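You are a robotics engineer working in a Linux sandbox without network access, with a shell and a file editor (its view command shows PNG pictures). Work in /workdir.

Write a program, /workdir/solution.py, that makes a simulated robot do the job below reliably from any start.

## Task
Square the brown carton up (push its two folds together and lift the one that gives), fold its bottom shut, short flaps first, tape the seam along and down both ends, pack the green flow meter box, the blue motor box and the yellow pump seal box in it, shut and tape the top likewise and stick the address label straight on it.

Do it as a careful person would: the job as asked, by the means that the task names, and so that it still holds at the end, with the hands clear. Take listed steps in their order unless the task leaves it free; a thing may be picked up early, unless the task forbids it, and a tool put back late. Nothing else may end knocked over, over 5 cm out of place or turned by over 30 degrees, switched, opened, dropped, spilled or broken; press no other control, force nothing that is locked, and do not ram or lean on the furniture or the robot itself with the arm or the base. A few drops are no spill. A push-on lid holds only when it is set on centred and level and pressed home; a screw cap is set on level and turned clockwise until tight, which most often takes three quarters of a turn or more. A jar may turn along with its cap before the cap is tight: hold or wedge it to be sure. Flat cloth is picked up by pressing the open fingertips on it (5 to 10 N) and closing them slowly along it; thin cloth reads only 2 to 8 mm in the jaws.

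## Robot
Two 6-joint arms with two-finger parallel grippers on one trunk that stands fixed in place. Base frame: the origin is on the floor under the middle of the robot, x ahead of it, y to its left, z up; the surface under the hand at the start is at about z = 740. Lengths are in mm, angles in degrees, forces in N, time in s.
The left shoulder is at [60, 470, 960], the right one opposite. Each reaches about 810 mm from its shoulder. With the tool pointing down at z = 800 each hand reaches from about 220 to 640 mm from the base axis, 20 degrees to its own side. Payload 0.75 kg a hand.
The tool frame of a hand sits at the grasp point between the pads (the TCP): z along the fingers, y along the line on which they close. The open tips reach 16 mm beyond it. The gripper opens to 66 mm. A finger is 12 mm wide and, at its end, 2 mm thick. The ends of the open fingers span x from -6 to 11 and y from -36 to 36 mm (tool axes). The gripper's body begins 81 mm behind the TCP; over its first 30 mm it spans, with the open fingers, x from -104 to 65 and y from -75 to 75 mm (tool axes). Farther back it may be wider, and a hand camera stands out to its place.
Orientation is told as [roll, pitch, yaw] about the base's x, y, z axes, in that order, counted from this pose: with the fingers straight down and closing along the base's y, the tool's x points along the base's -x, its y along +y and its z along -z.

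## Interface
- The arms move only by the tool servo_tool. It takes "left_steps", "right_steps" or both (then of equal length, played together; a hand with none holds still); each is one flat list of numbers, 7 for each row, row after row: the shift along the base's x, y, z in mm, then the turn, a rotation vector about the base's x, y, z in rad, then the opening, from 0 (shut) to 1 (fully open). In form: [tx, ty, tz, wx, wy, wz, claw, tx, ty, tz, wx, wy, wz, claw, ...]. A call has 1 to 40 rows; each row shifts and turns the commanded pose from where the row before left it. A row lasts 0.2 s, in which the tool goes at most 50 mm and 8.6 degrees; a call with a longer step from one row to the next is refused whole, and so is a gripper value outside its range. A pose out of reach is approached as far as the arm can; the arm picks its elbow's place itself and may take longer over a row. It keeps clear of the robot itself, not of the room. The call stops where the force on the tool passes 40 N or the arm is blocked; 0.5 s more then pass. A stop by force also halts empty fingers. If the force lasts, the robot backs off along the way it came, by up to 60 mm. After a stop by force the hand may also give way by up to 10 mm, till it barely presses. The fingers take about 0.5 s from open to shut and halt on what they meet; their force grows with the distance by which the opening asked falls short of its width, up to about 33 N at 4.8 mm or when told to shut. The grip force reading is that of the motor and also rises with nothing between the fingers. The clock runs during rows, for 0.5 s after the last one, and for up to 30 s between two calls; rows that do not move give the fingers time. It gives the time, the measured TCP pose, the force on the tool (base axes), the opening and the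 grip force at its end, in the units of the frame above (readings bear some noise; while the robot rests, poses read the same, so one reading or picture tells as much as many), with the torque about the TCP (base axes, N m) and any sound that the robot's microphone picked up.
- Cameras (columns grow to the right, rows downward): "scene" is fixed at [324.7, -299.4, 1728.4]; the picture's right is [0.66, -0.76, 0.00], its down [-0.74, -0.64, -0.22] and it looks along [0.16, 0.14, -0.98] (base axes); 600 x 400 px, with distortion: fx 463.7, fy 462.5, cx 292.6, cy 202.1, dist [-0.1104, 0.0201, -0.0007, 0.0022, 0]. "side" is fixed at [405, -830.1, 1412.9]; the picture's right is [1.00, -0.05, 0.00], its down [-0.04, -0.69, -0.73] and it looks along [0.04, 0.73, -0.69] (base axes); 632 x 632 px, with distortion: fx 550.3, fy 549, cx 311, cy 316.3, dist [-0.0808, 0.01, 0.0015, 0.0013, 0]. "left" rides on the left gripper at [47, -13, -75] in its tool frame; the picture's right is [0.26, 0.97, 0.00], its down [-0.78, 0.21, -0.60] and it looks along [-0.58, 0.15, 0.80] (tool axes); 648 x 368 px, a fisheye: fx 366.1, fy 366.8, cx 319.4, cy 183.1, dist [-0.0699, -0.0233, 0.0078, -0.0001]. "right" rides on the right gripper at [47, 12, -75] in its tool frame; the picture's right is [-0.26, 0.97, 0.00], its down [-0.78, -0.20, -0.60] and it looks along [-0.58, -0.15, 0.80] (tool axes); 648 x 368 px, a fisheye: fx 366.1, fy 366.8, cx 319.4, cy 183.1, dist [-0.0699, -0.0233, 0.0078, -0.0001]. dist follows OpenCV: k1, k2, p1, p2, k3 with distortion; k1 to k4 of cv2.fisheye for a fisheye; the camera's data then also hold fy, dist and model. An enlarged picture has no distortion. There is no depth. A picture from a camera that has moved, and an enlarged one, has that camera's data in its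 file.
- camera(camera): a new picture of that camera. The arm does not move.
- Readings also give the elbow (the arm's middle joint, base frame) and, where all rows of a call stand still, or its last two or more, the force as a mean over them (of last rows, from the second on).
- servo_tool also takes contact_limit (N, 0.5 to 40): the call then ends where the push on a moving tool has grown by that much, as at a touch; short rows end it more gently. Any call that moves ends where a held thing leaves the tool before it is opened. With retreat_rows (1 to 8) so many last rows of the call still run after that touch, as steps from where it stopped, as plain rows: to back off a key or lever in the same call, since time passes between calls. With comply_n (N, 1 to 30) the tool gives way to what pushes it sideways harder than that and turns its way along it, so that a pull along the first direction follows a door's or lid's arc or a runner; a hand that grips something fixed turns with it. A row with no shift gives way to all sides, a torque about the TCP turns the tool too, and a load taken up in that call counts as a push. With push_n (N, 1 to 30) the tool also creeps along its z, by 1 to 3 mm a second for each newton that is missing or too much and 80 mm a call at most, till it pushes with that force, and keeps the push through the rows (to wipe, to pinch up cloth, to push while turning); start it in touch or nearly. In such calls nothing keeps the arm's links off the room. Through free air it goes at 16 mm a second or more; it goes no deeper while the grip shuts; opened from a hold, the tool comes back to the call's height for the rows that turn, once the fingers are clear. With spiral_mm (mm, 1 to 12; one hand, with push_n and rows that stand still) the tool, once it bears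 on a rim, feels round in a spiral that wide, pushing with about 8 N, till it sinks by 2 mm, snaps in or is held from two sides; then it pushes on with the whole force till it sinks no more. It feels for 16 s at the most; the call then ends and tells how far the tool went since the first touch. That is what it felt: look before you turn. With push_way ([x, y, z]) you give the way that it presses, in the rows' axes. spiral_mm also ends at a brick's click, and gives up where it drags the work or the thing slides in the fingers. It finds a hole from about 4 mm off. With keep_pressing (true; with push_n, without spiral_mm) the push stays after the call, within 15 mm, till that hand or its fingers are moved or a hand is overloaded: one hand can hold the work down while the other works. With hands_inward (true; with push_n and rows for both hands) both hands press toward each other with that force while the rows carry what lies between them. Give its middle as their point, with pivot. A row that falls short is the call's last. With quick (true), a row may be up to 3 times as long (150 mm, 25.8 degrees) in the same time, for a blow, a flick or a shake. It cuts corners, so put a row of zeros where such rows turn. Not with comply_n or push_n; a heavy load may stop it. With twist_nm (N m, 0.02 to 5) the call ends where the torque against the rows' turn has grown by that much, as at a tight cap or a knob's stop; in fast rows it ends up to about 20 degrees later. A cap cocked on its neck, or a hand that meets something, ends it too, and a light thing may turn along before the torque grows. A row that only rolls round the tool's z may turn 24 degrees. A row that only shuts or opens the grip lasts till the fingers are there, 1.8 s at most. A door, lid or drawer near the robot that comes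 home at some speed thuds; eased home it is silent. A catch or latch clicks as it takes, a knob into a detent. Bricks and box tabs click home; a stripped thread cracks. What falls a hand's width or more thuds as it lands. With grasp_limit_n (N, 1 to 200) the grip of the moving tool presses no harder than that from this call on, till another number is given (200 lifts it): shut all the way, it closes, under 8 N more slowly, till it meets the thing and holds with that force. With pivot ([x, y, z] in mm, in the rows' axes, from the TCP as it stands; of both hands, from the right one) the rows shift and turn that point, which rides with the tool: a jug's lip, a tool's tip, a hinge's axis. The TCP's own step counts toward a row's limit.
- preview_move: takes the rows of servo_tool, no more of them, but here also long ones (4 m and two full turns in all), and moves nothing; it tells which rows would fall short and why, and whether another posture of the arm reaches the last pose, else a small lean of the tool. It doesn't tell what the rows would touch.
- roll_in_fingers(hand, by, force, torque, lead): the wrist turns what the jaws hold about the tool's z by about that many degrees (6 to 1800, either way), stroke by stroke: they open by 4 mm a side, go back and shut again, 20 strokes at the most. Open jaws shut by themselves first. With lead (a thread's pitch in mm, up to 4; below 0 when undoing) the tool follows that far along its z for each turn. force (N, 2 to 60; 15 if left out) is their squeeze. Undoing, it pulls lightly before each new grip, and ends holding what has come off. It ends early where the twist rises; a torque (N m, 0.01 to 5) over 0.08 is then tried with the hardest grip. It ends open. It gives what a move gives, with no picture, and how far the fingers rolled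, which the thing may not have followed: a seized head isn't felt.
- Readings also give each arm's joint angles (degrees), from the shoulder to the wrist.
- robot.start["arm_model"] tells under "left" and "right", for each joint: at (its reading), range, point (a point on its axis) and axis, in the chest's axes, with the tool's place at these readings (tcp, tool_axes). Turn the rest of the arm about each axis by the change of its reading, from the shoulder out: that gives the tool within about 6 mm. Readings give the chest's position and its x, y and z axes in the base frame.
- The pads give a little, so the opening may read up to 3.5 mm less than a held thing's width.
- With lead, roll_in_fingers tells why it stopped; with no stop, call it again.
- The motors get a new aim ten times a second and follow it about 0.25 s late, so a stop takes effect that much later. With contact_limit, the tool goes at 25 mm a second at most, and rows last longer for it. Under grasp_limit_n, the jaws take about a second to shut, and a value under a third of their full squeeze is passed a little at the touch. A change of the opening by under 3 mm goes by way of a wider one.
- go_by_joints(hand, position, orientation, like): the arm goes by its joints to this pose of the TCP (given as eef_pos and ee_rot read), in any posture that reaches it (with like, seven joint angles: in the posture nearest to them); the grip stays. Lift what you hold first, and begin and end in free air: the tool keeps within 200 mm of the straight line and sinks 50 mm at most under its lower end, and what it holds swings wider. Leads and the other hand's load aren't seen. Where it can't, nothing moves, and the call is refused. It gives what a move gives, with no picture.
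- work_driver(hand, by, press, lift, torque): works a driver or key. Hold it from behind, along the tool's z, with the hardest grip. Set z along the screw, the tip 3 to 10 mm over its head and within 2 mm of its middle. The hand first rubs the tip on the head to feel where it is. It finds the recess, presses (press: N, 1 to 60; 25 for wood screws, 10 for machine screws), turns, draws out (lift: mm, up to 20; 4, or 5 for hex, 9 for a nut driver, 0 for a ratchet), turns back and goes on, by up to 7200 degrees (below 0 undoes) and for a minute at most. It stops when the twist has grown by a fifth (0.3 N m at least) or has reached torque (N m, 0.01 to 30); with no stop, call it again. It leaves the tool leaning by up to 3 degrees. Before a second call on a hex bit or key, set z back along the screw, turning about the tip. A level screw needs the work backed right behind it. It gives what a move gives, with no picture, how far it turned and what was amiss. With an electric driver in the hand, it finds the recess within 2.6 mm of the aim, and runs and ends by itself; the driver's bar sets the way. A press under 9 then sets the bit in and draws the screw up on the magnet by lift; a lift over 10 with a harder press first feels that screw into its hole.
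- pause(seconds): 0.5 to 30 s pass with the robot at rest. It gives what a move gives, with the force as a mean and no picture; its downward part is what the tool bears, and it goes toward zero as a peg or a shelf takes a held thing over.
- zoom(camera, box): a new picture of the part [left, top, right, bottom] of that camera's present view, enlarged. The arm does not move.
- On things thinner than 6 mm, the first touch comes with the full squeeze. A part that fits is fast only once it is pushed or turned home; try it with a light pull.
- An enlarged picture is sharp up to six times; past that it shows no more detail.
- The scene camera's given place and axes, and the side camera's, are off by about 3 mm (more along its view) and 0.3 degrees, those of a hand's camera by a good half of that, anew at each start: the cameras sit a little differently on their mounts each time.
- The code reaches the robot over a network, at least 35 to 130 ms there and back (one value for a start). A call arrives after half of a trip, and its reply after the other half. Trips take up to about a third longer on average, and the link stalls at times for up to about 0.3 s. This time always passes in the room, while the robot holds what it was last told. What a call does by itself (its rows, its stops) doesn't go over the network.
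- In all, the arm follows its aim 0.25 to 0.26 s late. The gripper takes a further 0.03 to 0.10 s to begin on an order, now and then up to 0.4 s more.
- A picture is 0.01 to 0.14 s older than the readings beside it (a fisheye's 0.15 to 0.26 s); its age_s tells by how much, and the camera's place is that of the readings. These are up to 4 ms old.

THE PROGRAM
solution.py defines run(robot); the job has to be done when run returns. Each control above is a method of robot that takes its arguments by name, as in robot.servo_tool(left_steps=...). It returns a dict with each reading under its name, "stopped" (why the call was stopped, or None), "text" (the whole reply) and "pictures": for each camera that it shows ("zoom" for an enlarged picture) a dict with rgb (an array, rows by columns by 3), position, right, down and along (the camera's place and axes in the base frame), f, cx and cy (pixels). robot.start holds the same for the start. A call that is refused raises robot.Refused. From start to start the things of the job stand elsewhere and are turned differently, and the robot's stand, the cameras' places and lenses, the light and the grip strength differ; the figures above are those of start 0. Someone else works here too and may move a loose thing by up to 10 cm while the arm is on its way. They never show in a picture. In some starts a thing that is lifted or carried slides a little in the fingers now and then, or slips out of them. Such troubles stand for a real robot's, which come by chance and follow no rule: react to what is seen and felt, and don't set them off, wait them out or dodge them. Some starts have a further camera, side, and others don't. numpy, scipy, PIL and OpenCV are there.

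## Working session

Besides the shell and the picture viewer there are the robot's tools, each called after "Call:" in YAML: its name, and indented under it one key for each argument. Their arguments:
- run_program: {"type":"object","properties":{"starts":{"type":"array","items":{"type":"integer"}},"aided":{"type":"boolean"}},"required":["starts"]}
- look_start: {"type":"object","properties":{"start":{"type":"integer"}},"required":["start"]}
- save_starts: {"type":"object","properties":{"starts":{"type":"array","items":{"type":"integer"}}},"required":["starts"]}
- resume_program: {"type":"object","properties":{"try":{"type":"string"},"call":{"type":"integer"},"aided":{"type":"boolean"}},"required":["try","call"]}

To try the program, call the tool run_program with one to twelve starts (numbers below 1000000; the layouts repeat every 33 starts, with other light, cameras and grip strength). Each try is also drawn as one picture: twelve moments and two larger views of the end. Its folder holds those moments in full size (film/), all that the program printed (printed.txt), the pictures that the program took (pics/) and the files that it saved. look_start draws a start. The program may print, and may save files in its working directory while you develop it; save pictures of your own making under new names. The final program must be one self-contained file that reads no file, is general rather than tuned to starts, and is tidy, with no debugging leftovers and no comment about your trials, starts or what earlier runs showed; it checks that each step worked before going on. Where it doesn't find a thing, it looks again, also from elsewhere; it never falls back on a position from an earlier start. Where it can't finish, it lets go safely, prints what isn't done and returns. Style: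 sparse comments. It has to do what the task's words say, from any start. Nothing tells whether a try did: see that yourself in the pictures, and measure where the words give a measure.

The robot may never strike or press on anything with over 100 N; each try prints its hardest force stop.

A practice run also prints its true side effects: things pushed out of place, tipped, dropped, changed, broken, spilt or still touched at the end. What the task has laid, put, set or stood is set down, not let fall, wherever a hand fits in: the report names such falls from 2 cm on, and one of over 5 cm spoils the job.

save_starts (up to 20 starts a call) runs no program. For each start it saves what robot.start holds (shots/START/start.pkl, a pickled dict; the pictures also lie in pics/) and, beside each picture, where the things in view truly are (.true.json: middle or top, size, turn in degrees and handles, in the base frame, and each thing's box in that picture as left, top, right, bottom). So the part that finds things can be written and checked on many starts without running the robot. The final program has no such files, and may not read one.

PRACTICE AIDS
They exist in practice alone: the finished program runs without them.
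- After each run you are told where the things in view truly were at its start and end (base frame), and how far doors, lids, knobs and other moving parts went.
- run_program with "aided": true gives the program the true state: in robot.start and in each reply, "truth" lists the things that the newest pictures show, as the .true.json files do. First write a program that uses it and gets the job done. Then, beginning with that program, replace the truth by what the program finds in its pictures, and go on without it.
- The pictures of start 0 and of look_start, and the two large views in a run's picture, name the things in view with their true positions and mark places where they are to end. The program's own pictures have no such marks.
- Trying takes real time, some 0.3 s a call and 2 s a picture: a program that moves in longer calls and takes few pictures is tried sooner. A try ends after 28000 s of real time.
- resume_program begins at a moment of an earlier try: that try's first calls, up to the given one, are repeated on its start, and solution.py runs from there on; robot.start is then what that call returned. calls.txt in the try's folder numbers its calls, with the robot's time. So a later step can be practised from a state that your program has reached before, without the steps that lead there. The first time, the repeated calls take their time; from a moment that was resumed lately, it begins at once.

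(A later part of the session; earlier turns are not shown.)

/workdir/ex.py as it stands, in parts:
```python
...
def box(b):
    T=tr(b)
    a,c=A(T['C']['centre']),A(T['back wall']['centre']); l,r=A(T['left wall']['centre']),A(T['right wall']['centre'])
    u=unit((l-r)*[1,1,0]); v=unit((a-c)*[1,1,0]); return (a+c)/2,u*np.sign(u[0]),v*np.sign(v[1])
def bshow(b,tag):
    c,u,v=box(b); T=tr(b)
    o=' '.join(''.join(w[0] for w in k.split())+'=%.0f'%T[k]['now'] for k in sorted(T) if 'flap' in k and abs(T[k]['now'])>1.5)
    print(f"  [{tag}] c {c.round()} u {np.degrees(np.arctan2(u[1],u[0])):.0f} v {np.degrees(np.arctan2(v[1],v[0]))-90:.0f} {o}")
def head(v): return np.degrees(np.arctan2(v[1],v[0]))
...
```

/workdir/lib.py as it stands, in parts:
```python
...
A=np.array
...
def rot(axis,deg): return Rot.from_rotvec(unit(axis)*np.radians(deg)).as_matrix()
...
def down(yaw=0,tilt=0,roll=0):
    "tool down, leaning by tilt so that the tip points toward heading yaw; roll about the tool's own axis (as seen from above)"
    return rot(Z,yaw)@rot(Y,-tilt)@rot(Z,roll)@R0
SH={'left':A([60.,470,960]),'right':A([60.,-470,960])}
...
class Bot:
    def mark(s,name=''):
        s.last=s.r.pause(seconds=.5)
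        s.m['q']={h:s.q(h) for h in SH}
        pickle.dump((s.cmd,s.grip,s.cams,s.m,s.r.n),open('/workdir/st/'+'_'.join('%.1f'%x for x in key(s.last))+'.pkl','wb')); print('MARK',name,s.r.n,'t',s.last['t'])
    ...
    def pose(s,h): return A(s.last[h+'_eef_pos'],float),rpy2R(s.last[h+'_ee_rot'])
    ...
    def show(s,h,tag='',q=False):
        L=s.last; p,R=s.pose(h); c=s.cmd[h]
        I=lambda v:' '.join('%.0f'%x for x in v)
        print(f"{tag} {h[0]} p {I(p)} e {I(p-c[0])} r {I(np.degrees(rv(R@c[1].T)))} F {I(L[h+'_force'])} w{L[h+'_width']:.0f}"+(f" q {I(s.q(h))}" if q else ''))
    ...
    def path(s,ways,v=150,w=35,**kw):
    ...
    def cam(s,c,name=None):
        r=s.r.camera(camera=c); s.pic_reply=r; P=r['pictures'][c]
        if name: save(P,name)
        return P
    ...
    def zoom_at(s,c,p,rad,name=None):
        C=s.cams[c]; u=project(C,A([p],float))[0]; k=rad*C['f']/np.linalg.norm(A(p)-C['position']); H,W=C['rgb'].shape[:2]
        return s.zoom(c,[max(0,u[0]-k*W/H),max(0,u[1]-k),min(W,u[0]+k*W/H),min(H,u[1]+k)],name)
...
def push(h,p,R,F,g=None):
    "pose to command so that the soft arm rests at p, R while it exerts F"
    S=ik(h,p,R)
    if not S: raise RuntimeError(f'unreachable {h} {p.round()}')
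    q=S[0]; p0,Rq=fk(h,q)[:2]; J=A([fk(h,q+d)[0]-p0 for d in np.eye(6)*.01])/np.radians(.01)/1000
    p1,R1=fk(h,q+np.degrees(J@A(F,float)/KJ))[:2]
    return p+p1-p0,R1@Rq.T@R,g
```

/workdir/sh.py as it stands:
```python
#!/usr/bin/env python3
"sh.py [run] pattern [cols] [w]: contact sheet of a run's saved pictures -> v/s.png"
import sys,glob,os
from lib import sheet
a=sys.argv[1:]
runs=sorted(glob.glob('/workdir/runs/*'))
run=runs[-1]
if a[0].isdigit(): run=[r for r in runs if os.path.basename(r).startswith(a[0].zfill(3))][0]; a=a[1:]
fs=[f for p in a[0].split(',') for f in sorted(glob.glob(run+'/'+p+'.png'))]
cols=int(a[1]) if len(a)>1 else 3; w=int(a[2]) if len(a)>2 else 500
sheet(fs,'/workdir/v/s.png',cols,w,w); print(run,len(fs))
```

View /workdir/v/s.png

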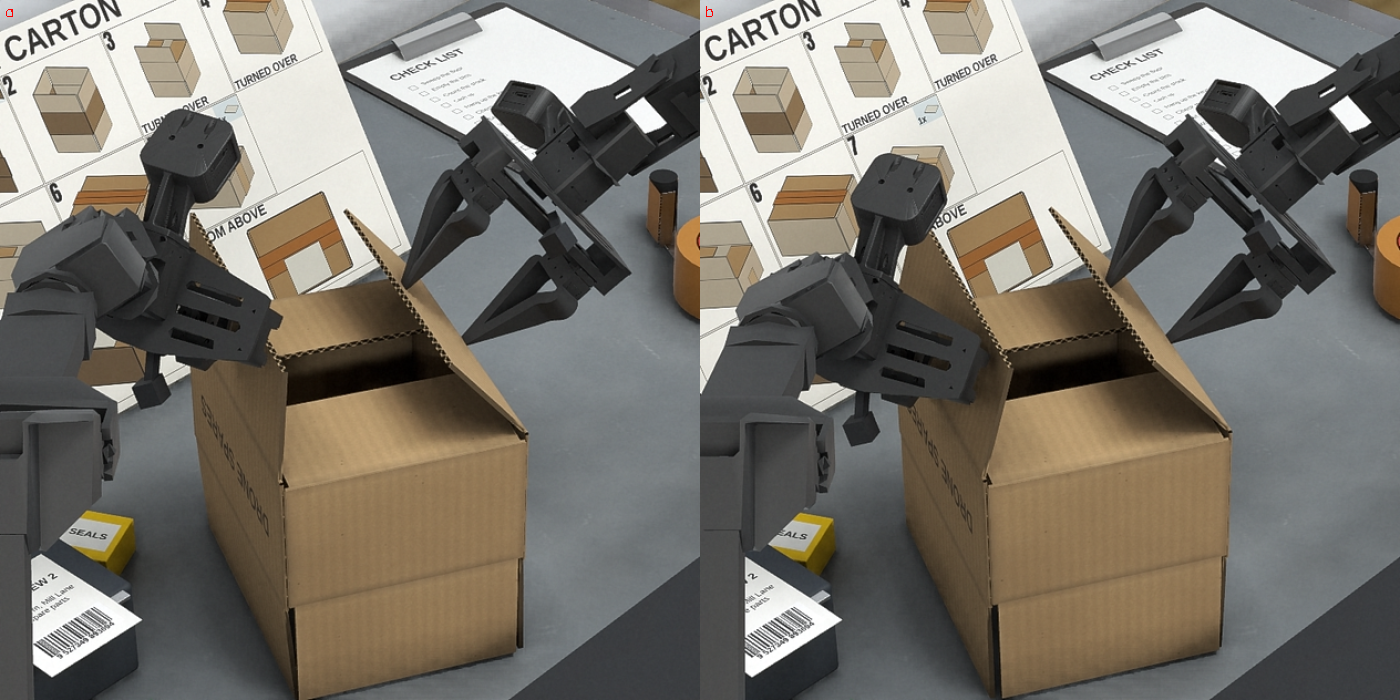

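View /workdir/start0/pics/000_side.png

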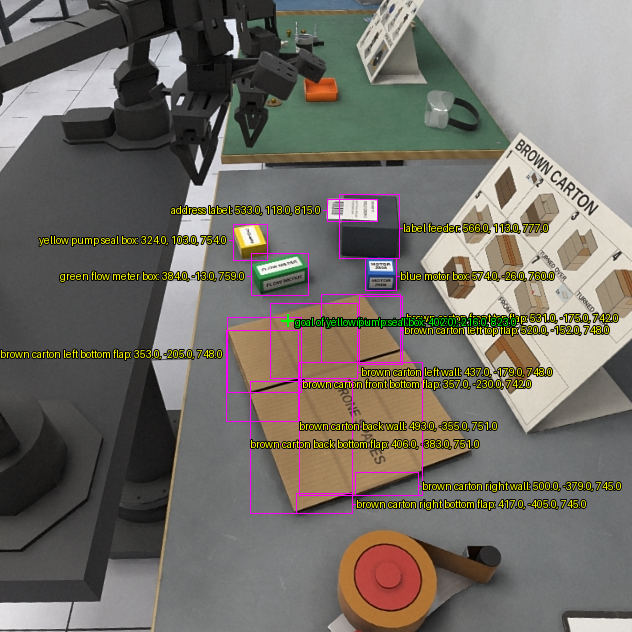

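```bash
cd /workdir
cat >> ex.py <<'E'
def holdshort(c,u,z,off=-25,tilt=10):
    v=np.cross(Z,u); R=down(head(v),tilt)
    return c+v*off+Z*(50.5+z)-16*R[:,2],R,1.
def edge(c,u,th,Fh,Fv,up=0,hd=-88,d=24,du=-10):
    v=np.cross(Z,u); a=np.radians(th); R=down(hd,np.interp(th,[0,30,90],[86,82,62]))
    d=np.interp(th,[0,60,90],[d,d*.7,-10])
    pt=c+v*(80-81.5*np.sin(a))+Z*(50.5+81.5*np.cos(a)+3.5*np.sin(a)+up)+u*du
    tip=pt+R[:,2]*d-R[:,0]*(6+.325*max(d,0))
    return push('left',tip-16*R[:,2],R,-v*Fh-Z*Fv,0.)
E
cat > solution.py <<'E'
import sys; sys.path.insert(0,'/workdir')
from ex import *
def run(robot):
    b=Bot(robot); b.cam('scene'); b.last=b.r.pause(seconds=.5)
    def pic(n): b.zoom_at('side',[400,-120,930],230,n)
    def errs(): print('       e',*[(b.pose(h)[0]-b.cmd[h][0]).round() for h in SH])
    c,u,v=box(b)
    def go(tag,L=None,R=None,**k):
        b.path({h:[w] for h,w in (('left',L),('right',R)) if w},**k); bshow(b,tag); errs()
    b.show('left',q=True); b.show('right',q=True)
    p,R,g=edge(c,u,0,0,0,40)
    b.path({'left':[(p+v*60+Z*20,down(-88,60),0),(p,R)],'right':[holdshort(c,u,110),holdshort(c,u,40)]})
    go('hold',edge(c,u,0,0,0,12),holdshort(c,u,-6),v=60)
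    pic('a')
    for th,Fh,Fv in ((0,0,3),(8,2,6),(18,3,8),(30,2,8),(45,1,7),(58,0,6)):
        go(th,edge(c,u,th,Fh,Fv),v=60)
    pic('b')
    b.mark('half')
    go('out',None,holdshort(c,u,110,-35))
    for th,Fh,Fv in ((75,0,6),(90,0,8),(90,0,16)):
        go(th,edge(c,u,th,Fh,Fv),v=60)
    pic('c')
    b.mark('left')
E
./py dry.py 172.2 398 -121 872 -28
```

```text
       e [ 0. -0.  0.] [-0.  0.  0.]
       e [ 0. -0.  0.] [-0.  0.  0.]
       e [-0. -0.  0.] [-0.  0.  0.]
       e [-0. -0.  0.] [-0.  0.  0.]
       e [-0. -0.  0.] [-0.  0.  0.]
       e [-0. -0.  0.] [-0.  0.  0.]
       e [-0. -0.  0.] [-0.  0.  0.]
mark half t 182 [  50.   40.   75.   91.   36. -106.] [ 44.  17.  93.   4.  61. -20.]
       e [-0. -0.  0.] [ 0. -0.  0.]
       e [ 0. -0.  0.] [ 0. -0.  0.]
       e [-0. -0.  0.] [ 0. -0.  0.]
       e [ 0. -0.  0.] [ 0. -0.  0.]
mark left t 187 [ 51.  40.  78.  72.  34. -92.] [ 43.  11.  78.   3.  81. -19.]
dry ok
```

Call:
resume_program:
  try: "036_start5"
  call: 77
  aided: true

```text
start 5: the program ran to its end; ended at 191 s after 19 calls; force stops 0; side effects: pk carton front bottom is still touched; picture: runs/038_start5/film.png
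truly, at the start (base frame, mm): brown carton middle [380.0, -180.0, 742.0], turned -90.0 degrees; green flow meter box middle [337.0, 102.0, 759.0], turned -162.0 degrees; brown carton inside top [335.0, -180.0, 823.0], turned -90.0 degrees; blue motor box middle [365.0, 189.0, 760.0], turned -115.0 degrees; yellow pump seal box middle [535.0, -29.0, 754.0], turned -147.0 degrees; address label middle [468.0, 110.0, 815.0], turned -90.0 degrees; brown carton back wall middle [380.0, -340.0, 751.0], turned to 178.0 degrees (shut 90.0, open 0.0); brown carton back top flap middle [471.0, -340.0, 751.0], turned to 0.0 degrees (shut 90.0, open 0.0); brown carton back bottom flap middle [289.0, -340.0, 751.0], turned to 0.0 degrees (shut 90.0, open 0.0); label feeder middle [501.0, 110.0, 777.0], turned -90.0 degrees; brown carton left wall middle [380.0, -155.0, 748.0], turned to 2.0 degrees (shut 90.0, open 0.0); brown carton front top flap middle [471.0, -180.0, 742.0], turned to 0.0 degrees (shut 90.0, open 0.0); brown carton left top flap middle [467.0, -155.0, 748.0], turned to 0.0 degrees (shut 90.0, open 0.0); brown carton front bottom flap middle [289.0, -180.0, 742.0], turned to 0.0 degrees (shut 90.0, open 0.0); brown carton left bottom flap middle [293.0, -155.0, 748.0], turned to 0.0 degrees (shut 90.0, open 0.0); red tape gun middle [399.0, -616.0, 769.0], turned 10.0 degrees
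truly, at the end (base frame, mm): brown carton middle [444.0, -16.0, 871.0], turned 150.0 degrees; green flow meter box middle [337.0, 102.0, 759.0], turned -162.0 degrees; brown carton inside top [404.0, -83.0, 921.0], turned 150.0 degrees; blue motor box middle [365.0, 189.0, 760.0], turned -115.0 degrees; yellow pump seal box middle [573.0, 4.0, 754.0], turned -154.0 degrees; address label middle [468.0, 110.0, 815.0], turned -90.0 degrees; brown carton right bottom flap middle [350.0, -50.0, 921.0], turned to 90.0 degrees (shut 90.0, open 0.0); brown carton front bottom flap middle [424.0, -47.0, 924.0], turned to 90.3 degrees (shut 90.0, open 0.0); brown carton back bottom flap middle [368.0, -154.0, 974.0], turned to -1.4 degrees (shut 90.0, open 0.0); brown carton left bottom flap middle [463.0, -119.0, 926.0], turned to 90.0 degrees (shut 90.0, open 0.0); brown carton back wall middle [369.0, -161.0, 882.0], turned to 87.8 degrees (shut 90.0, open 0.0); brown carton right wall middle [314.0, -36.0, 873.0], turned to 92.2 degrees (shut 90.0, open 0.0); brown carton left wall middle [499.0, -141.0, 880.0], turned to 92.2 degrees (shut 90.0, open 0.0); brown carton back top flap middle [368.0, -168.0, 791.0], turned to -0.4 degrees (shut 90.0, open 0.0); brown carton front top flap middle [439.0, -33.0, 782.0], turned to 15.5 degrees (shut 90.0, open 0.0); brown carton right top flap middle [313.0, -42.0, 786.0], turned to 0.1 degrees (shut 90.0, open 0.0)
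truly, parts that move: brown carton back wall turns from 90 (shut) to 0 (open) degrees: 178 at the start, 87.7 to 178 on the way, 87.8 at the end; brown carton back top flap turns from 90 (shut) to 0 (open) degrees: 0 at the start, -0.9 to 1.9 on the way, -0.4 at the end; brown carton back bottom flap turns from 90 (shut) to 0 (open) degrees: 0 at the start, -1.4 to 0 on the way, -1.4 at the end; brown carton left wall turns from 90 (shut) to 0 (open) degrees: 2 at the start, 2 to 92.3 on the way, 92.2 at the end; brown carton front top flap turns from 90 (shut) to 0 (open) degrees: 0 at the start, 0 to 15.5 on the way, 15.5 at the end; brown carton left top flap turns from 90 (shut) to 0 (open) degrees: 0 at the start, 0 to 1.1 on the way, 1.1 at the end; brown carton front bottom flap turns from 90 (shut) to 0 (open) degrees: 0 at the start, 0 to 90.3 on the way, 90.3 at the end; brown carton left bottom flap turns from 90 (shut) to 0 (open) degrees: 0 at the start, 0 to 94.3 on the way, 90 at the end
state mismatch 0.7000000000000313
 l p 330 -92 1052 e 4 -1 -5 r 2 2 -1 F -7 15 -6 w0 q 65 46 23 -2 85 -58
 r p 476 -154 1057 e 2 1 -2 r 0 1 1 F -14 -8 -6 w0 q 31 31 48 18 96 -27
  [hold] c [ 398. -121.  871.] u -28 v -30 btf=2 lbf=91 rbf=88
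       e [ 4. -2. -1.] [ 5. -0.  5.]
  [0] c [ 398. -121.  871.] u -28 v -30 btf=2 lbf=91 rbf=89
       e [ 4. -3. 18.] [ 5. -0.  5.]
  [8] c [ 398. -121.  871.] u -28 v -30 btf=2 fbf=5 lbf=92 rbf=89
       e [16.  5. 27.] [ 4. -0.  4.]
  [18] c [ 398. -121.  872.] u -28 v -30 btf=2 fbf=14 lbf=92 rbf=89
       e [21.  7. 34.] [ 4. -0.  4.]
  [30] c [ 398. -116.  873.] u -30 v -30 fbf=36 ftf=5 lbf=94 rbf=90
       e [ 8. -1. 28.] [3. 1. 4.]
  [45] c [ 398. -108.  871.] u -32 v -30 fbf=60 ftf=9 lbf=92 rbf=89
       e [ 0. -2.  8.] [3. 1. 4.]
  [58] c [ 398. -108.  871.] u -32 v -30 fbf=70 ftf=9 lbf=92 rbf=89
       e [-3. -2.  5.] [3. 1. 4.]
MARK half 90 t 185.3
  [out] c [ 398. -109.  871.] u -32 v -29 fbf=70 ftf=8 lbf=88 rbf=89
       e [-4. -3.  5.] [  1.   2. -11.]
  [75] c [ 403. -102.  874.] u -30 v -28 fbf=80 ftf=9 lbf=89 rbf=90
       e [ 5. -3. 12.] [ 1.  2. -9.]
  [90] c [405. -92. 879.] u -30 v -28 fbf=90 ftf=11 lbf=90 rbf=90
       e [ 9. -5. 21.] [ 2.  2. -9.]
  [90] c [406. -88. 876.] u -30 v -27 fbf=90 ftf=15 lbf=90 rbf=90
       e [13. -7. 41.] [ 2.  3. -9.]
MARK left 96 t 191.4
```

```bash
cd /workdir && python3 sh.py 38 'a,b,c' 3 560
```

```text
/workdir/runs/038_start5 3
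```

View /workdir/v/s.png

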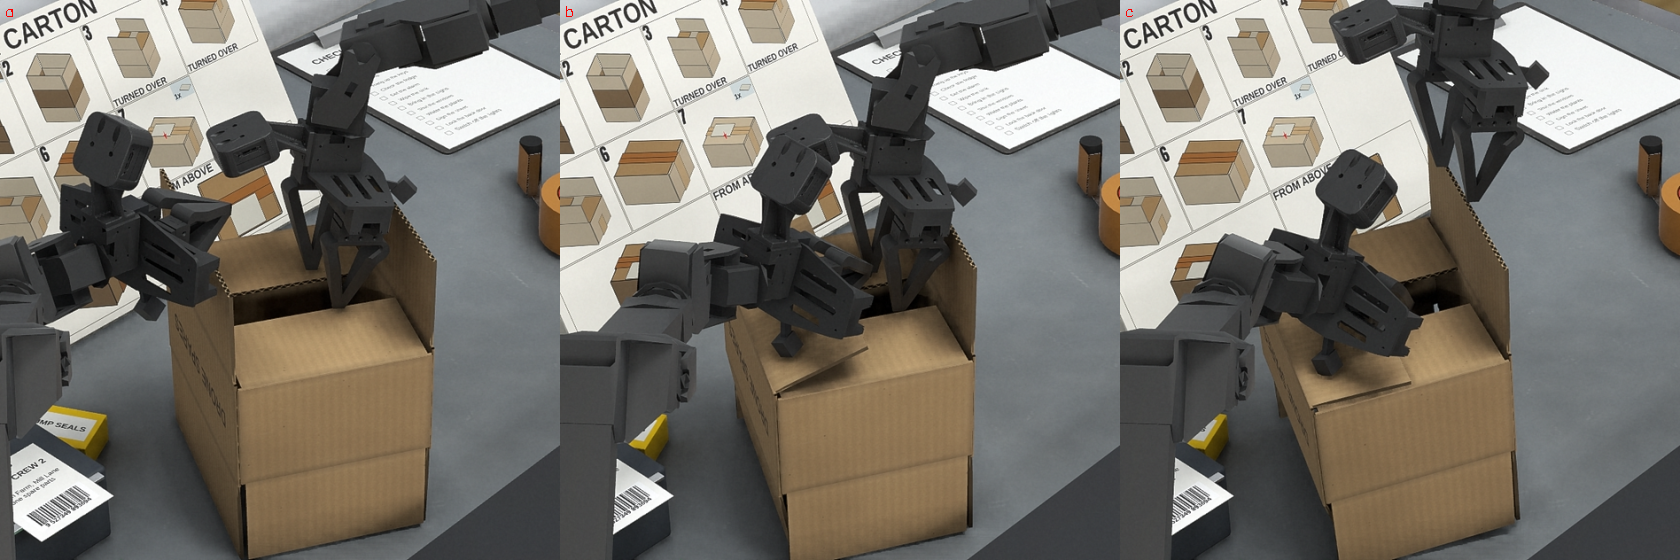

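```bash
cd /workdir && cat runs/017_start5/solution.py && cat runs/020_start5/solution.py && ls runs/01[4-9]_start5/*.png runs/020_start5/*.png && python3 sh.py 20 '*' 3 520
```

```text
import sys; sys.path.insert(0,'/workdir')
from lib import *
def run(robot):
    b=Bot(robot); h='right'
    c=A([399,-616,769.]); G=rot(Z,10); gam=30; gx=-55
    Rt=rot(Y,-gam)@R0; pt=A([gx,-17,-2.]); b.m['Rt'],b.m['pt']=Rt,pt
    R=G@Rt; p=c+G@pt
    b.path({h:[(p-R[:,2]*110+Z*60,R,1),(p-R[:,2]*40,)]})
    b.go(h,p,v=60); b.go(h,g=0.); b.last=b.r.pause(seconds=.5)
    def at(roller,head,lam): G=gunG(head,lam); return A(roller)+G@(pt-[141.5,-50.5,0]),G@Rt
    def chk(tag,pic=None):
        if pic: b.zoom_at('scene',[420,-340,760],150,pic); b.zoom_at('side',[420,-340,780],130,'s'+pic); tshow(b.pic_reply)
        b.show(h,tag,q=True)
        if 'sound' in b.last['text'].lower(): print(b.last['text'][-300:])
    H=150; u=rot(Z,H)@X; s=A([480,-400,762.])
    b.by(h,[0,0,200]); 
    P=at(s+Z*100,H,30); S=ik(h,*P); print(S); b.goj(h,*P,S[0])
    b.go(h,*at(s+Z*45,H,30)); chk('above')
    b.mark('above')
    b.by(h,[0,0,-60],contact_limit=5,v=25); chk('touch')
    dz=(b.cmd[h][0]-at(s,H,30)[0])[2]; print(dz); s[2]+=dz-8
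    b.go(h,*at(s,H,30)); chk('press')
    b.go(h,*at(s+u*50,H,30),v=40); chk('drag')
    b.go(h,*at(s+u*100,H,30),v=40); chk('drag','a2')
    b.m['s']=s; b.mark('a')
    b.go(h,*at(s+u*130+Z*30,H,30),v=40); chk('lift','a3')
    b.go(h,*at(s+u*140,H,30),v=40); chk('down','a4')
    b.mark('b')
import sys; sys.path.insert(0,'/workdir')
from lib import *
def run(robot):
    b=Bot(robot); h='right'; S=dict(Rt=b.m['Rt'],pt=b.m['pt'])
    def at(roller,head,lam): G=gunG(head,lam); return A(roller)+G@(S['pt']-[141.5,-50.5,0]),G@S['Rt']
    def meas(fix=False):
        g=gun_pose(b.pic_reply); p,R=b.pose(h)
        c,hd=(g[0]-p)@R,(g[3]-p)@R; d=c-hd; gam=np.degrees(np.arctan2(d[2],-d[0])); print('   gun pitch %.1f'%gam,c.round(),hd.round(),g[1:3])
        if fix:
            S['Rt']=rot(Y,-gam)@R0; S['pt']=-S['Rt']@c; print(S['pt'])
    def chk(tag,pic=None,fix=False):
        if pic: b.zoom_at('side',[390,-155,790],90,pic); meas(fix)
        b.show(h,tag)
        if 'sound' in b.last['text'].lower(): print(b.last['text'][-300:])
    H=180; u=rot(Z,H)@X; s=A([400,-160,760.])
    for i,(lam,n) in enumerate(((20,6),(-42,6))):
        b.path({h:[at(s+Z*90,H,lam),at(s+Z*45,H,lam)]}); chk('above','b%d'%i,True)
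        b.go(h,*at(s+Z*35,H,lam))
        b.by(h,[0,0,-60],contact_limit=5,v=25); chk('touch')
        b.path({h:[(None,)]*6},push_n=n,push_way=[0,0,-1]); chk('push','a%d0'%i)
        b.by(h,u*60,v=30,push_n=n,push_way=[0,0,-1]); chk('drag','a%d1'%i)
        b.by(h,Z*60+u*20,v=40); chk('lift','a%d2'%i)
        b.mark(str(i))
    h='left'
    b.go(h,[400,250,1050],frame(X,Y),0.); b.zoom_at('scene',[360,250,1050],90,'c0')
    b.go(h,None,frame(X,Z),0.); b.zoom_at('scene',[360,250,1050],90,'c1')
    b.go(h,None,frame(X,Y),1.); b.zoom_at('scene',[360,250,1050],90,'c2'); b.show(h)
runs/014_start5/a0.png
runs/014_start5/a1.png
runs/014_start5/a2.png
runs/014_start5/a3.png
runs/014_start5/a4.png
runs/014_start5/a5.png
runs/014_start5/a6.png
runs/014_start5/a7.png
runs/014_start5/film.png
runs/015_start5/a0.png
runs/015_start5/a1.png
runs/015_start5/a2.png
runs/015_start5/a3.png
runs/015_start5/a4.png
runs/015_start5/a5_45.png
runs/015_start5/a5_55.png
runs/015_start5/a5_65.png
runs/015_start5/a6.png
runs/015_start5/film.png
runs/016_start5/a0.png
runs/016_start5/a2.png
runs/016_start5/a3.png
runs/016_start5/a4.png
runs/016_start5/a5_45.png
runs/016_start5/a5_55.png
runs/016_start5/a5_65.png
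runs/016_start5/a6.png
runs/016_start5/a7.png
runs/016_start5/film.png
runs/017_start5/a2.png
runs/017_start5/a3.png
runs/017_start5/a4.png
runs/017_start5/film.png
runs/017_start5/sa2.png
runs/017_start5/sa3.png
runs/017_start5/sa4.png
runs/018_start5/a0.png
runs/018_start5/a1.png
runs/018_start5/a2.png
runs/018_start5/a3.png
runs/018_start5/film.png
runs/019_start5/a00.png
runs/019_start5/a01.png
runs/019_start5/a02.png
runs/019_start5/a10.png
runs/019_start5/a11.png
runs/019_start5/a12.png
runs/019_start5/film.png
runs/020_start5/a00.png
runs/020_start5/a01.png
runs/020_start5/a02.png
runs/020_start5/a10.png
runs/020_start5/a11.png
runs/020_start5/a12.png
runs/020_start5/b0.png
runs/020_start5/b1.png
runs/020_start5/c0.png
runs/020_start5/c1.png
runs/020_start5/c2.png
runs/020_start5/film.png
/workdir/runs/020_start5 12
```

View /workdir/v/s.png

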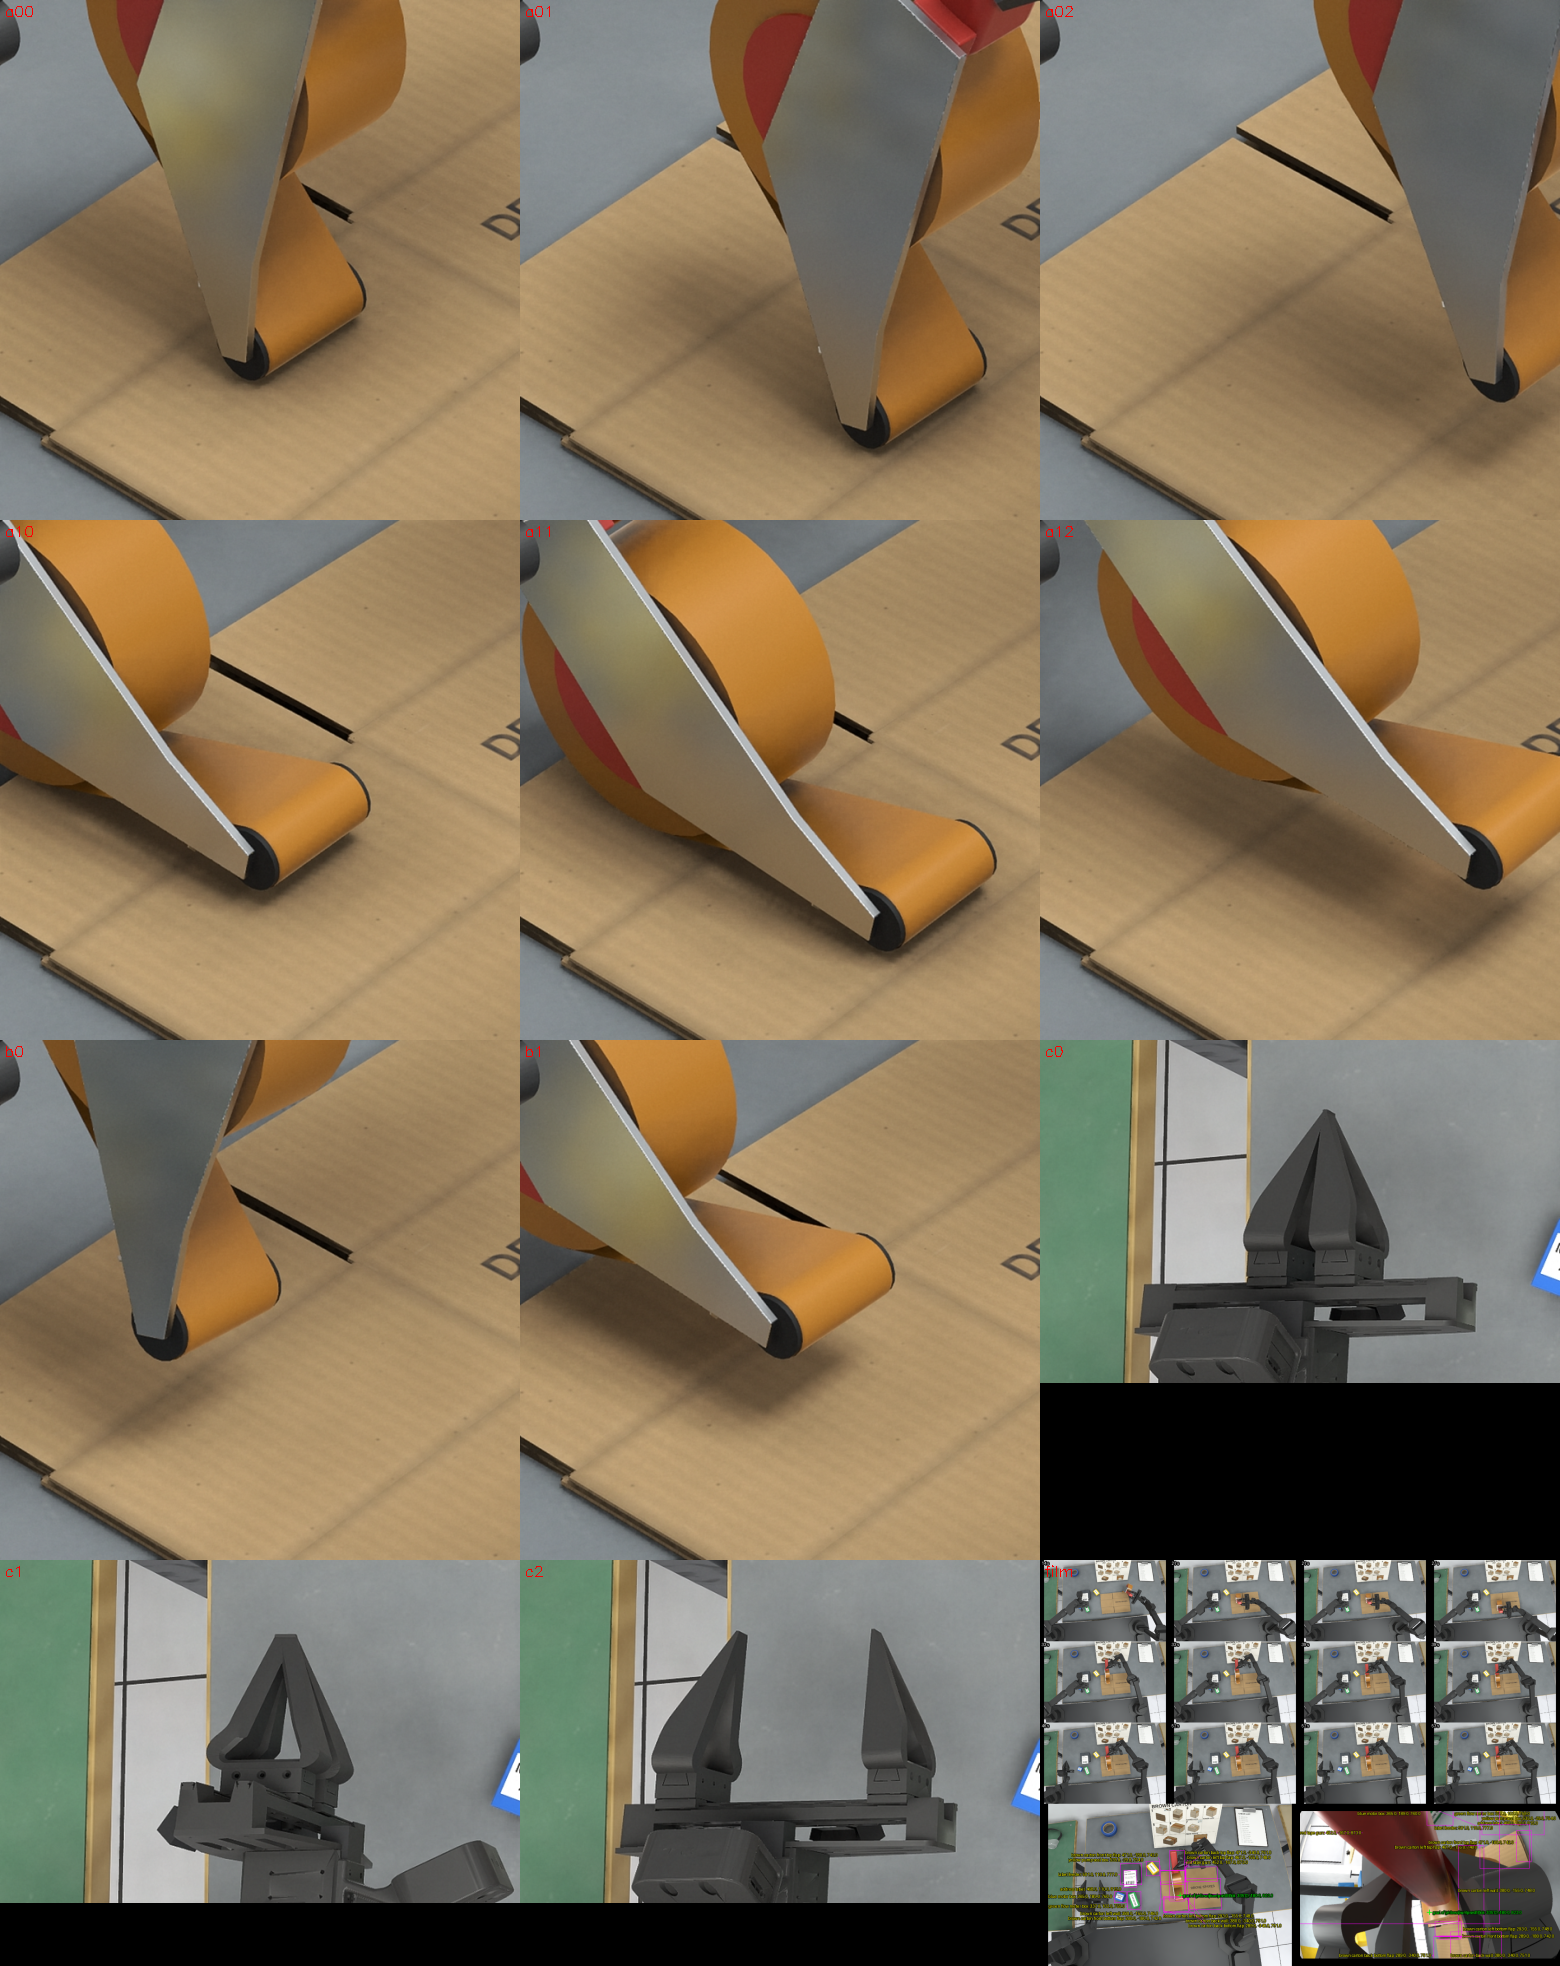

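```bash
cd /workdir
cat >> ex.py <<'E'
def edge(c,u,th,Fh,Fv,up=0,h='left',du=-15):
    v=np.cross(Z,u)*(1 if h=='left' else -1); a=np.radians(th); T=[0,30,50,65,80,90]
    hd=head(-v)+(np.interp(th,[30,90],[30,55]) if h=='left' else np.interp(th,[30,90],[30,5]))
    R=down(hd,np.interp(th,T,[86,80,68,55,48,45])); d=np.interp(th,T,[24,20,10,-8,-18,-24])
    r=81.5+min(d,0); d=max(d,0)
    pt=c+v*(80-r*np.sin(a))+Z*(50.5+r*np.cos(a)+3.5*np.sin(a)+up)+u*du
    tip=pt+R[:,2]*d-R[:,0]*(6+.325*d)
    return push(h,tip-16*R[:,2],R,-v*Fh-Z*Fv,0.)
def both(c,u,du,F,up=0,g=1.,off=0,lean=0):
    v=np.cross(Z,u); R=down(head(-v)+55,42); R=rot(rot(Z,head(-v)+55)@X,lean)@R
    return push('left',c+u*du+v*off+Z*(54+4+up)-16*R[:,2],R,-Z*F,g)
E
cat > solution.py <<'E'
import sys; sys.path.insert(0,'/workdir')
from ex import *
def run(robot):
    b=Bot(robot); b.cam('scene'); b.last=b.r.pause(seconds=.5)
    def pic(n): b.zoom_at('side',[400,-120,930],230,n)
    def errs(): print('       e',*[(b.pose(h)[0]-b.cmd[h][0]).round() for h in SH])
    c,u,v=box(b)
    def go(tag,L=None,R=None,**k):
        b.path({h:[w] for h,w in (('left',L),('right',R)) if w},**k); bshow(b,tag); errs()
    p,R,g=edge(c,u,0,0,0,40)
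    b.path({'left':[(p+v*60+Z*20,down(-88,60),0),(p,R)],'right':[holdshort(c,u,110),holdshort(c,u,40)]})
    go('hold',edge(c,u,0,0,0,15),holdshort(c,u,-6),v=60)
    b.path({'left':[edge(c,u,*x) for x in ((0,0,1),(8,2.5,4),(18,2.5,4),(30,2,4),(50,2,4))]},v=60); bshow(b,50); errs()
    go('out',None,holdshort(c,u,110,-35))
    b.path({'left':[edge(c,u,*x,du=-40) for x in ((65,1.5,4),(80,1,5),(90,0,7))]},v=60); bshow(b,90); errs()
    pic('a')
    c,u,v=box(b); k=dict(h='right',du=30)
    p,R,g=edge(c,u,0,0,0,40,**k)
    b.path({'right':[(p+Z*20,down(80,45),0),(p,R),edge(c,u,0,0,0,15,**k)]})
    b.path({'right':[edge(c,u,*x,**k) for x in ((0,0,1),(8,2.5,4),(18,2.5,4),(30,2,4))]},v=60); bshow(b,30); errs()
    pic('b')
    b.path({'right':[edge(c,u,*x,**k) for x in ((50,2,4),(65,1.5,4),(80,1,5),(90,0,7))]},v=60); bshow(b,90); errs()
    pic('c')
    b.mark('two')
    c,u,v=box(b)
    b.path({'left':[both(c,u,-40,5,3,0,24,10),both(c,u,-40,5,5,.5,12,10),both(c,u,-40,5,5,1,0,10),both(c,u,-40,11)]},v=40); bshow(b,'both'); errs()
    go('away',None,(b.cmd['right'][0]+Z*90-v*40,))
    pic('d')
    b.mark('held')
E
./py dry.py 172.2 398 -121 872 -28 | grep -v ' e '; ./py -c "
from ex import *
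c=A([398,-121,872.]);u=rot(Z,-28)@X
p,R,g=both(c,u,-40,0,0,1,0,10); print(R[:,1])"
```

```text
mark two t 191 [60. 32. 80.  5. 26. -7.] [ 31.   8. 118.  56.  30. -81.]
mark held t 195 [62. 35. 75.  1. 33. -2.] [ 27.  -6. 115.  41.  43. -64.]
dry ok
[0.88 0.45 0.17]
```

```bash
cd /workdir && sed -i 's/0,24,10)/0,24,-10)/; s/.5,12,10)/.5,12,-10)/; s/1,0,10)/1,0,-10)/' solution.py && ./py dry.py 172.2 398 -121 872 -28 | grep -v ' e '
```

```text
mark two t 191 [60. 32. 80.  5. 26. -7.] [ 31.   8. 118.  56.  30. -81.]
mark held t 195 [62. 35. 75.  1. 33. -2.] [ 27.  -6. 115.  41.  43. -64.]
dry ok
```

Call:
resume_program:
  try: "036_start5"
  call: 77
  aided: true

```text
start 5: the program ran to its end; ended at 201 s after 18 calls; force stops 0; side effects: pk carton front bottom is still touched; pk carton back bottom is still touched; picture: runs/039_start5/film.png
truly, at the start (base frame, mm): brown carton middle [380.0, -180.0, 742.0], turned -90.0 degrees; green flow meter box middle [337.0, 102.0, 759.0], turned -162.0 degrees; brown carton inside top [335.0, -180.0, 823.0], turned -90.0 degrees; blue motor box middle [365.0, 189.0, 760.0], turned -115.0 degrees; yellow pump seal box middle [535.0, -29.0, 754.0], turned -147.0 degrees; address label middle [468.0, 110.0, 815.0], turned -90.0 degrees; brown carton back wall middle [380.0, -340.0, 751.0], turned to 178.0 degrees (shut 90.0, open 0.0); brown carton back top flap middle [471.0, -340.0, 751.0], turned to 0.0 degrees (shut 90.0, open 0.0); brown carton back bottom flap middle [289.0, -340.0, 751.0], turned to 0.0 degrees (shut 90.0, open 0.0); label feeder middle [501.0, 110.0, 777.0], turned -90.0 degrees; brown carton left wall middle [380.0, -155.0, 748.0], turned to 2.0 degrees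 (shut 90.0, open 0.0); brown carton front top flap middle [471.0, -180.0, 742.0], turned to 0.0 degrees (shut 90.0, open 0.0); brown carton left top flap middle [467.0, -155.0, 748.0], turned to 0.0 degrees (shut 90.0, open 0.0); brown carton front bottom flap middle [289.0, -180.0, 742.0], turned to 0.0 degrees (shut 90.0, open 0.0); brown carton left bottom flap middle [293.0, -155.0, 748.0], turned to 0.0 degrees (shut 90.0, open 0.0); red tape gun middle [399.0, -616.0, 769.0], turned 10.0 degrees
truly, at the end (base frame, mm): brown carton middle [402.0, -33.0, 871.0], turned 139.0 degrees; green flow meter box middle [337.0, 102.0, 759.0], turned -162.0 degrees; brown carton inside top [348.0, -95.0, 915.0], turned 139.0 degrees; blue motor box middle [365.0, 189.0, 760.0], turned -115.0 degrees; yellow pump seal box middle [573.0, 4.0, 754.0], turned -154.0 degrees; address label middle [468.0, 110.0, 815.0], turned -90.0 degrees; brown carton right bottom flap middle [300.0, -52.0, 917.0], turned to 90.0 degrees (shut 90.0, open 0.0); brown carton front bottom flap middle [375.0, -64.0, 921.0], turned to 90.3 degrees (shut 90.0, open 0.0); brown carton right wall middle [269.0, -25.0, 870.0], turned to 91.2 degrees (shut 90.0, open 0.0); brown carton left bottom flap middle [398.0, -140.0, 917.0], turned to 90.0 degrees (shut 90.0, open 0.0); brown carton back bottom flap middle [323.0, -129.0, 928.0], turned to 78.9 degrees (shut 90.0, open 0.0); brown carton back wall middle [297.0, -158.0, 869.0], turned to 88.8 degrees (shut 90.0, open 0.0); brown carton left wall middle [430.0, -166.0, 870.0], turned to 91.2 degrees (shut 90.0, open 0.0); brown carton right top flap middle [270.0, -24.0, 783.0], turned to 0.2 degrees (shut 90.0, open 0.0); brown carton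 front top flap middle [405.0, -30.0, 780.0], turned to -3.3 degrees (shut 90.0, open 0.0); brown carton back top flap middle [304.0, -149.0, 779.0], turned to 14.4 degrees (shut 90.0, open 0.0)
truly, parts that move: brown carton back wall turns from 90 (shut) to 0 (open) degrees: 178 at the start, 87.7 to 178 on the way, 88.8 at the end; brown carton back top flap turns from 90 (shut) to 0 (open) degrees: 0 at the start, -2.6 to 14.4 on the way, 14.4 at the end; brown carton back bottom flap turns from 90 (shut) to 0 (open) degrees: 0 at the start, -0.5 to 79.1 on the way, 78.9 at the end; brown carton left wall turns from 90 (shut) to 0 (open) degrees: 2 at the start, 2 to 92.3 on the way, 91.2 at the end; brown carton front top flap turns from 90 (shut) to 0 (open) degrees: 0 at the start, -3.3 to 8.2 on the way, -3.3 at the end; brown carton left top flap turns from 90 (shut) to 0 (open) degrees: 0 at the start, 0 to 1.1 on the way, 1 at the end; brown carton front bottom flap turns from 90 (shut) to 0 (open) degrees: 0 at the start, 0 to 90.3 on the way, 90.3 at the end; brown carton left bottom flap turns from 90 (shut) to 0 (open) degrees: 0 at the start, 0 to 92 on the way, 90 at the end
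state mismatch 0.7000000000000313
  [hold] c [ 398. -121.  871.] u -28 v -30 btf=2 lbf=91 rbf=88
       e [ 4. -1. -0.] [ 5. -1.  5.]
  [50] c [ 393. -110.  872.] u -27 v -25 fbf=56 ftf=2 lbf=92 rbf=89
       e [ 3. -3.  3.] [2. 2. 4.]
  [out] c [ 393. -109.  872.] u -28 v -25 fbf=57 ftf=3 lbf=86 rbf=89
       e [ 3. -3.  2.] [  1.   2. -11.]
  [90] c [376. -60. 871.] u -22 v -19 fbf=90 ftf=4 lbf=90 rbf=90
       e [-1. -2.  4.] [  1.   2. -10.]
  [30] c [380. -53. 871.] u -21 v -19 bbf=15 btf=-3 fbf=87 ftf=8 lbf=90 rbf=91
       e [ 0. -1.  2.] [ 3. -2.  9.]
  [90] c [380. -54. 871.] u -20 v -18 bbf=26 btf=-2 fbf=90 ftf=7 lbf=90 rbf=92
       e [ 2. -0.  0.] [22. 13. 65.]
MARK two 91 t 194.2
  [both] c [350. -94. 870.] u -41 v -40 bbf=79 fbf=90 ftf=-2 lbf=90 rbf=90
       e [ 6. -6. 26.] [3. 4. 9.]
  [away] c [350. -96. 870.] u -41 v -40 bbf=79 btf=14 fbf=90 ftf=-3 lbf=90 rbf=90
       e [ 5. -7. 26.] [ -0.   1. -11.]
MARK held 95 t 200.8
```

```bash
cd /workdir
cat >> ex.py <<'E'
def face(c,u,th,Fh=0,Fv=0,gap=0,up=0,h='left',du=-25,r=62):
    v=np.cross(Z,u)*(1 if h=='left' else -1); a=np.radians(th)
    R=down(-72,45) if h=='left' else down(60,36)
    n=v*np.cos(a)+Z*np.sin(a)
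    tip=c+v*(80-r*np.sin(a))+Z*(50.5+r*np.cos(a)+up)+u*du+n*(3.5+4+gap)
    return push(h,tip-16*R[:,2],R,-v*Fh-Z*Fv,0.)
E
cat > solution.py <<'E'
import sys; sys.path.insert(0,'/workdir')
from ex import *
def run(robot):
    b=Bot(robot); b.cam('scene'); b.last=b.r.pause(seconds=.5)
    def pic(n): b.zoom_at('side',[400,-120,930],230,n)
    def errs(): print('       e',*[(b.pose(h)[0]-b.cmd[h][0]).round() for h in SH])
    c,u,v=box(b)
    def go(tag,L=None,R=None,**k):
        b.path({h:[w] for h,w in (('left',L),('right',R)) if w},**k); bshow(b,tag); errs()
    b.path({'left':[face(c,u,0,gap=45,up=70),face(c,u,0,gap=22)],'right':[holdshort(c,u,110,-18),holdshort(c,u,40,-18)]})
    go('hold',None,holdshort(c,u,-38,-18),v=60)
    for x in ((0,1.5,0),(12,4.5,1.5),(25,4.5,3),(40,3,4),(52,1.5,5)): go(x[0],face(c,u,*x),v=60)
    pic('a')
    go('out',None,holdshort(c,u,110,-35))
    b.path({'left':[face(c,u,*x) for x in ((65,1,5),(80,.5,5),(90,0,9))]},v=60); bshow(b,90); errs()
    c,u,v=box(b); k=dict(h='right',du=25); c0=c
    b.path({'right':[face(c,u,0,gap=35,up=60,**k),face(c,u,0,gap=18,**k)]})
    L=b.cmd['left'][0]
    for x in ((0,1.5,0),(12,4.5,1.5),(25,4.5,3),(40,3,4),(52,1.5,5),(70,1,5),(90,0,8)): go(x[0],(L-v*3*x[1],),face(c,u,*x,**k),v=60)
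    pic('c')
    b.last=b.r.pause(seconds=3)
    b.path({'left':[face(c,u,65,du=-25),face(c,u,45,gap=25)],'right':[face(c,u,65,**k),face(c,u,45,gap=25,**k)]},v=80); bshow(b,'rest')
    b.mark('two')
E
./py dry.py 172.2 398 -121 872 -28 | grep -v ' e '
```

```text
mark two t 197 [ 52.  27.  74.  23.  38. -33.] [ 33.  -4. 114.  24.  40. -41.]
dry ok
```

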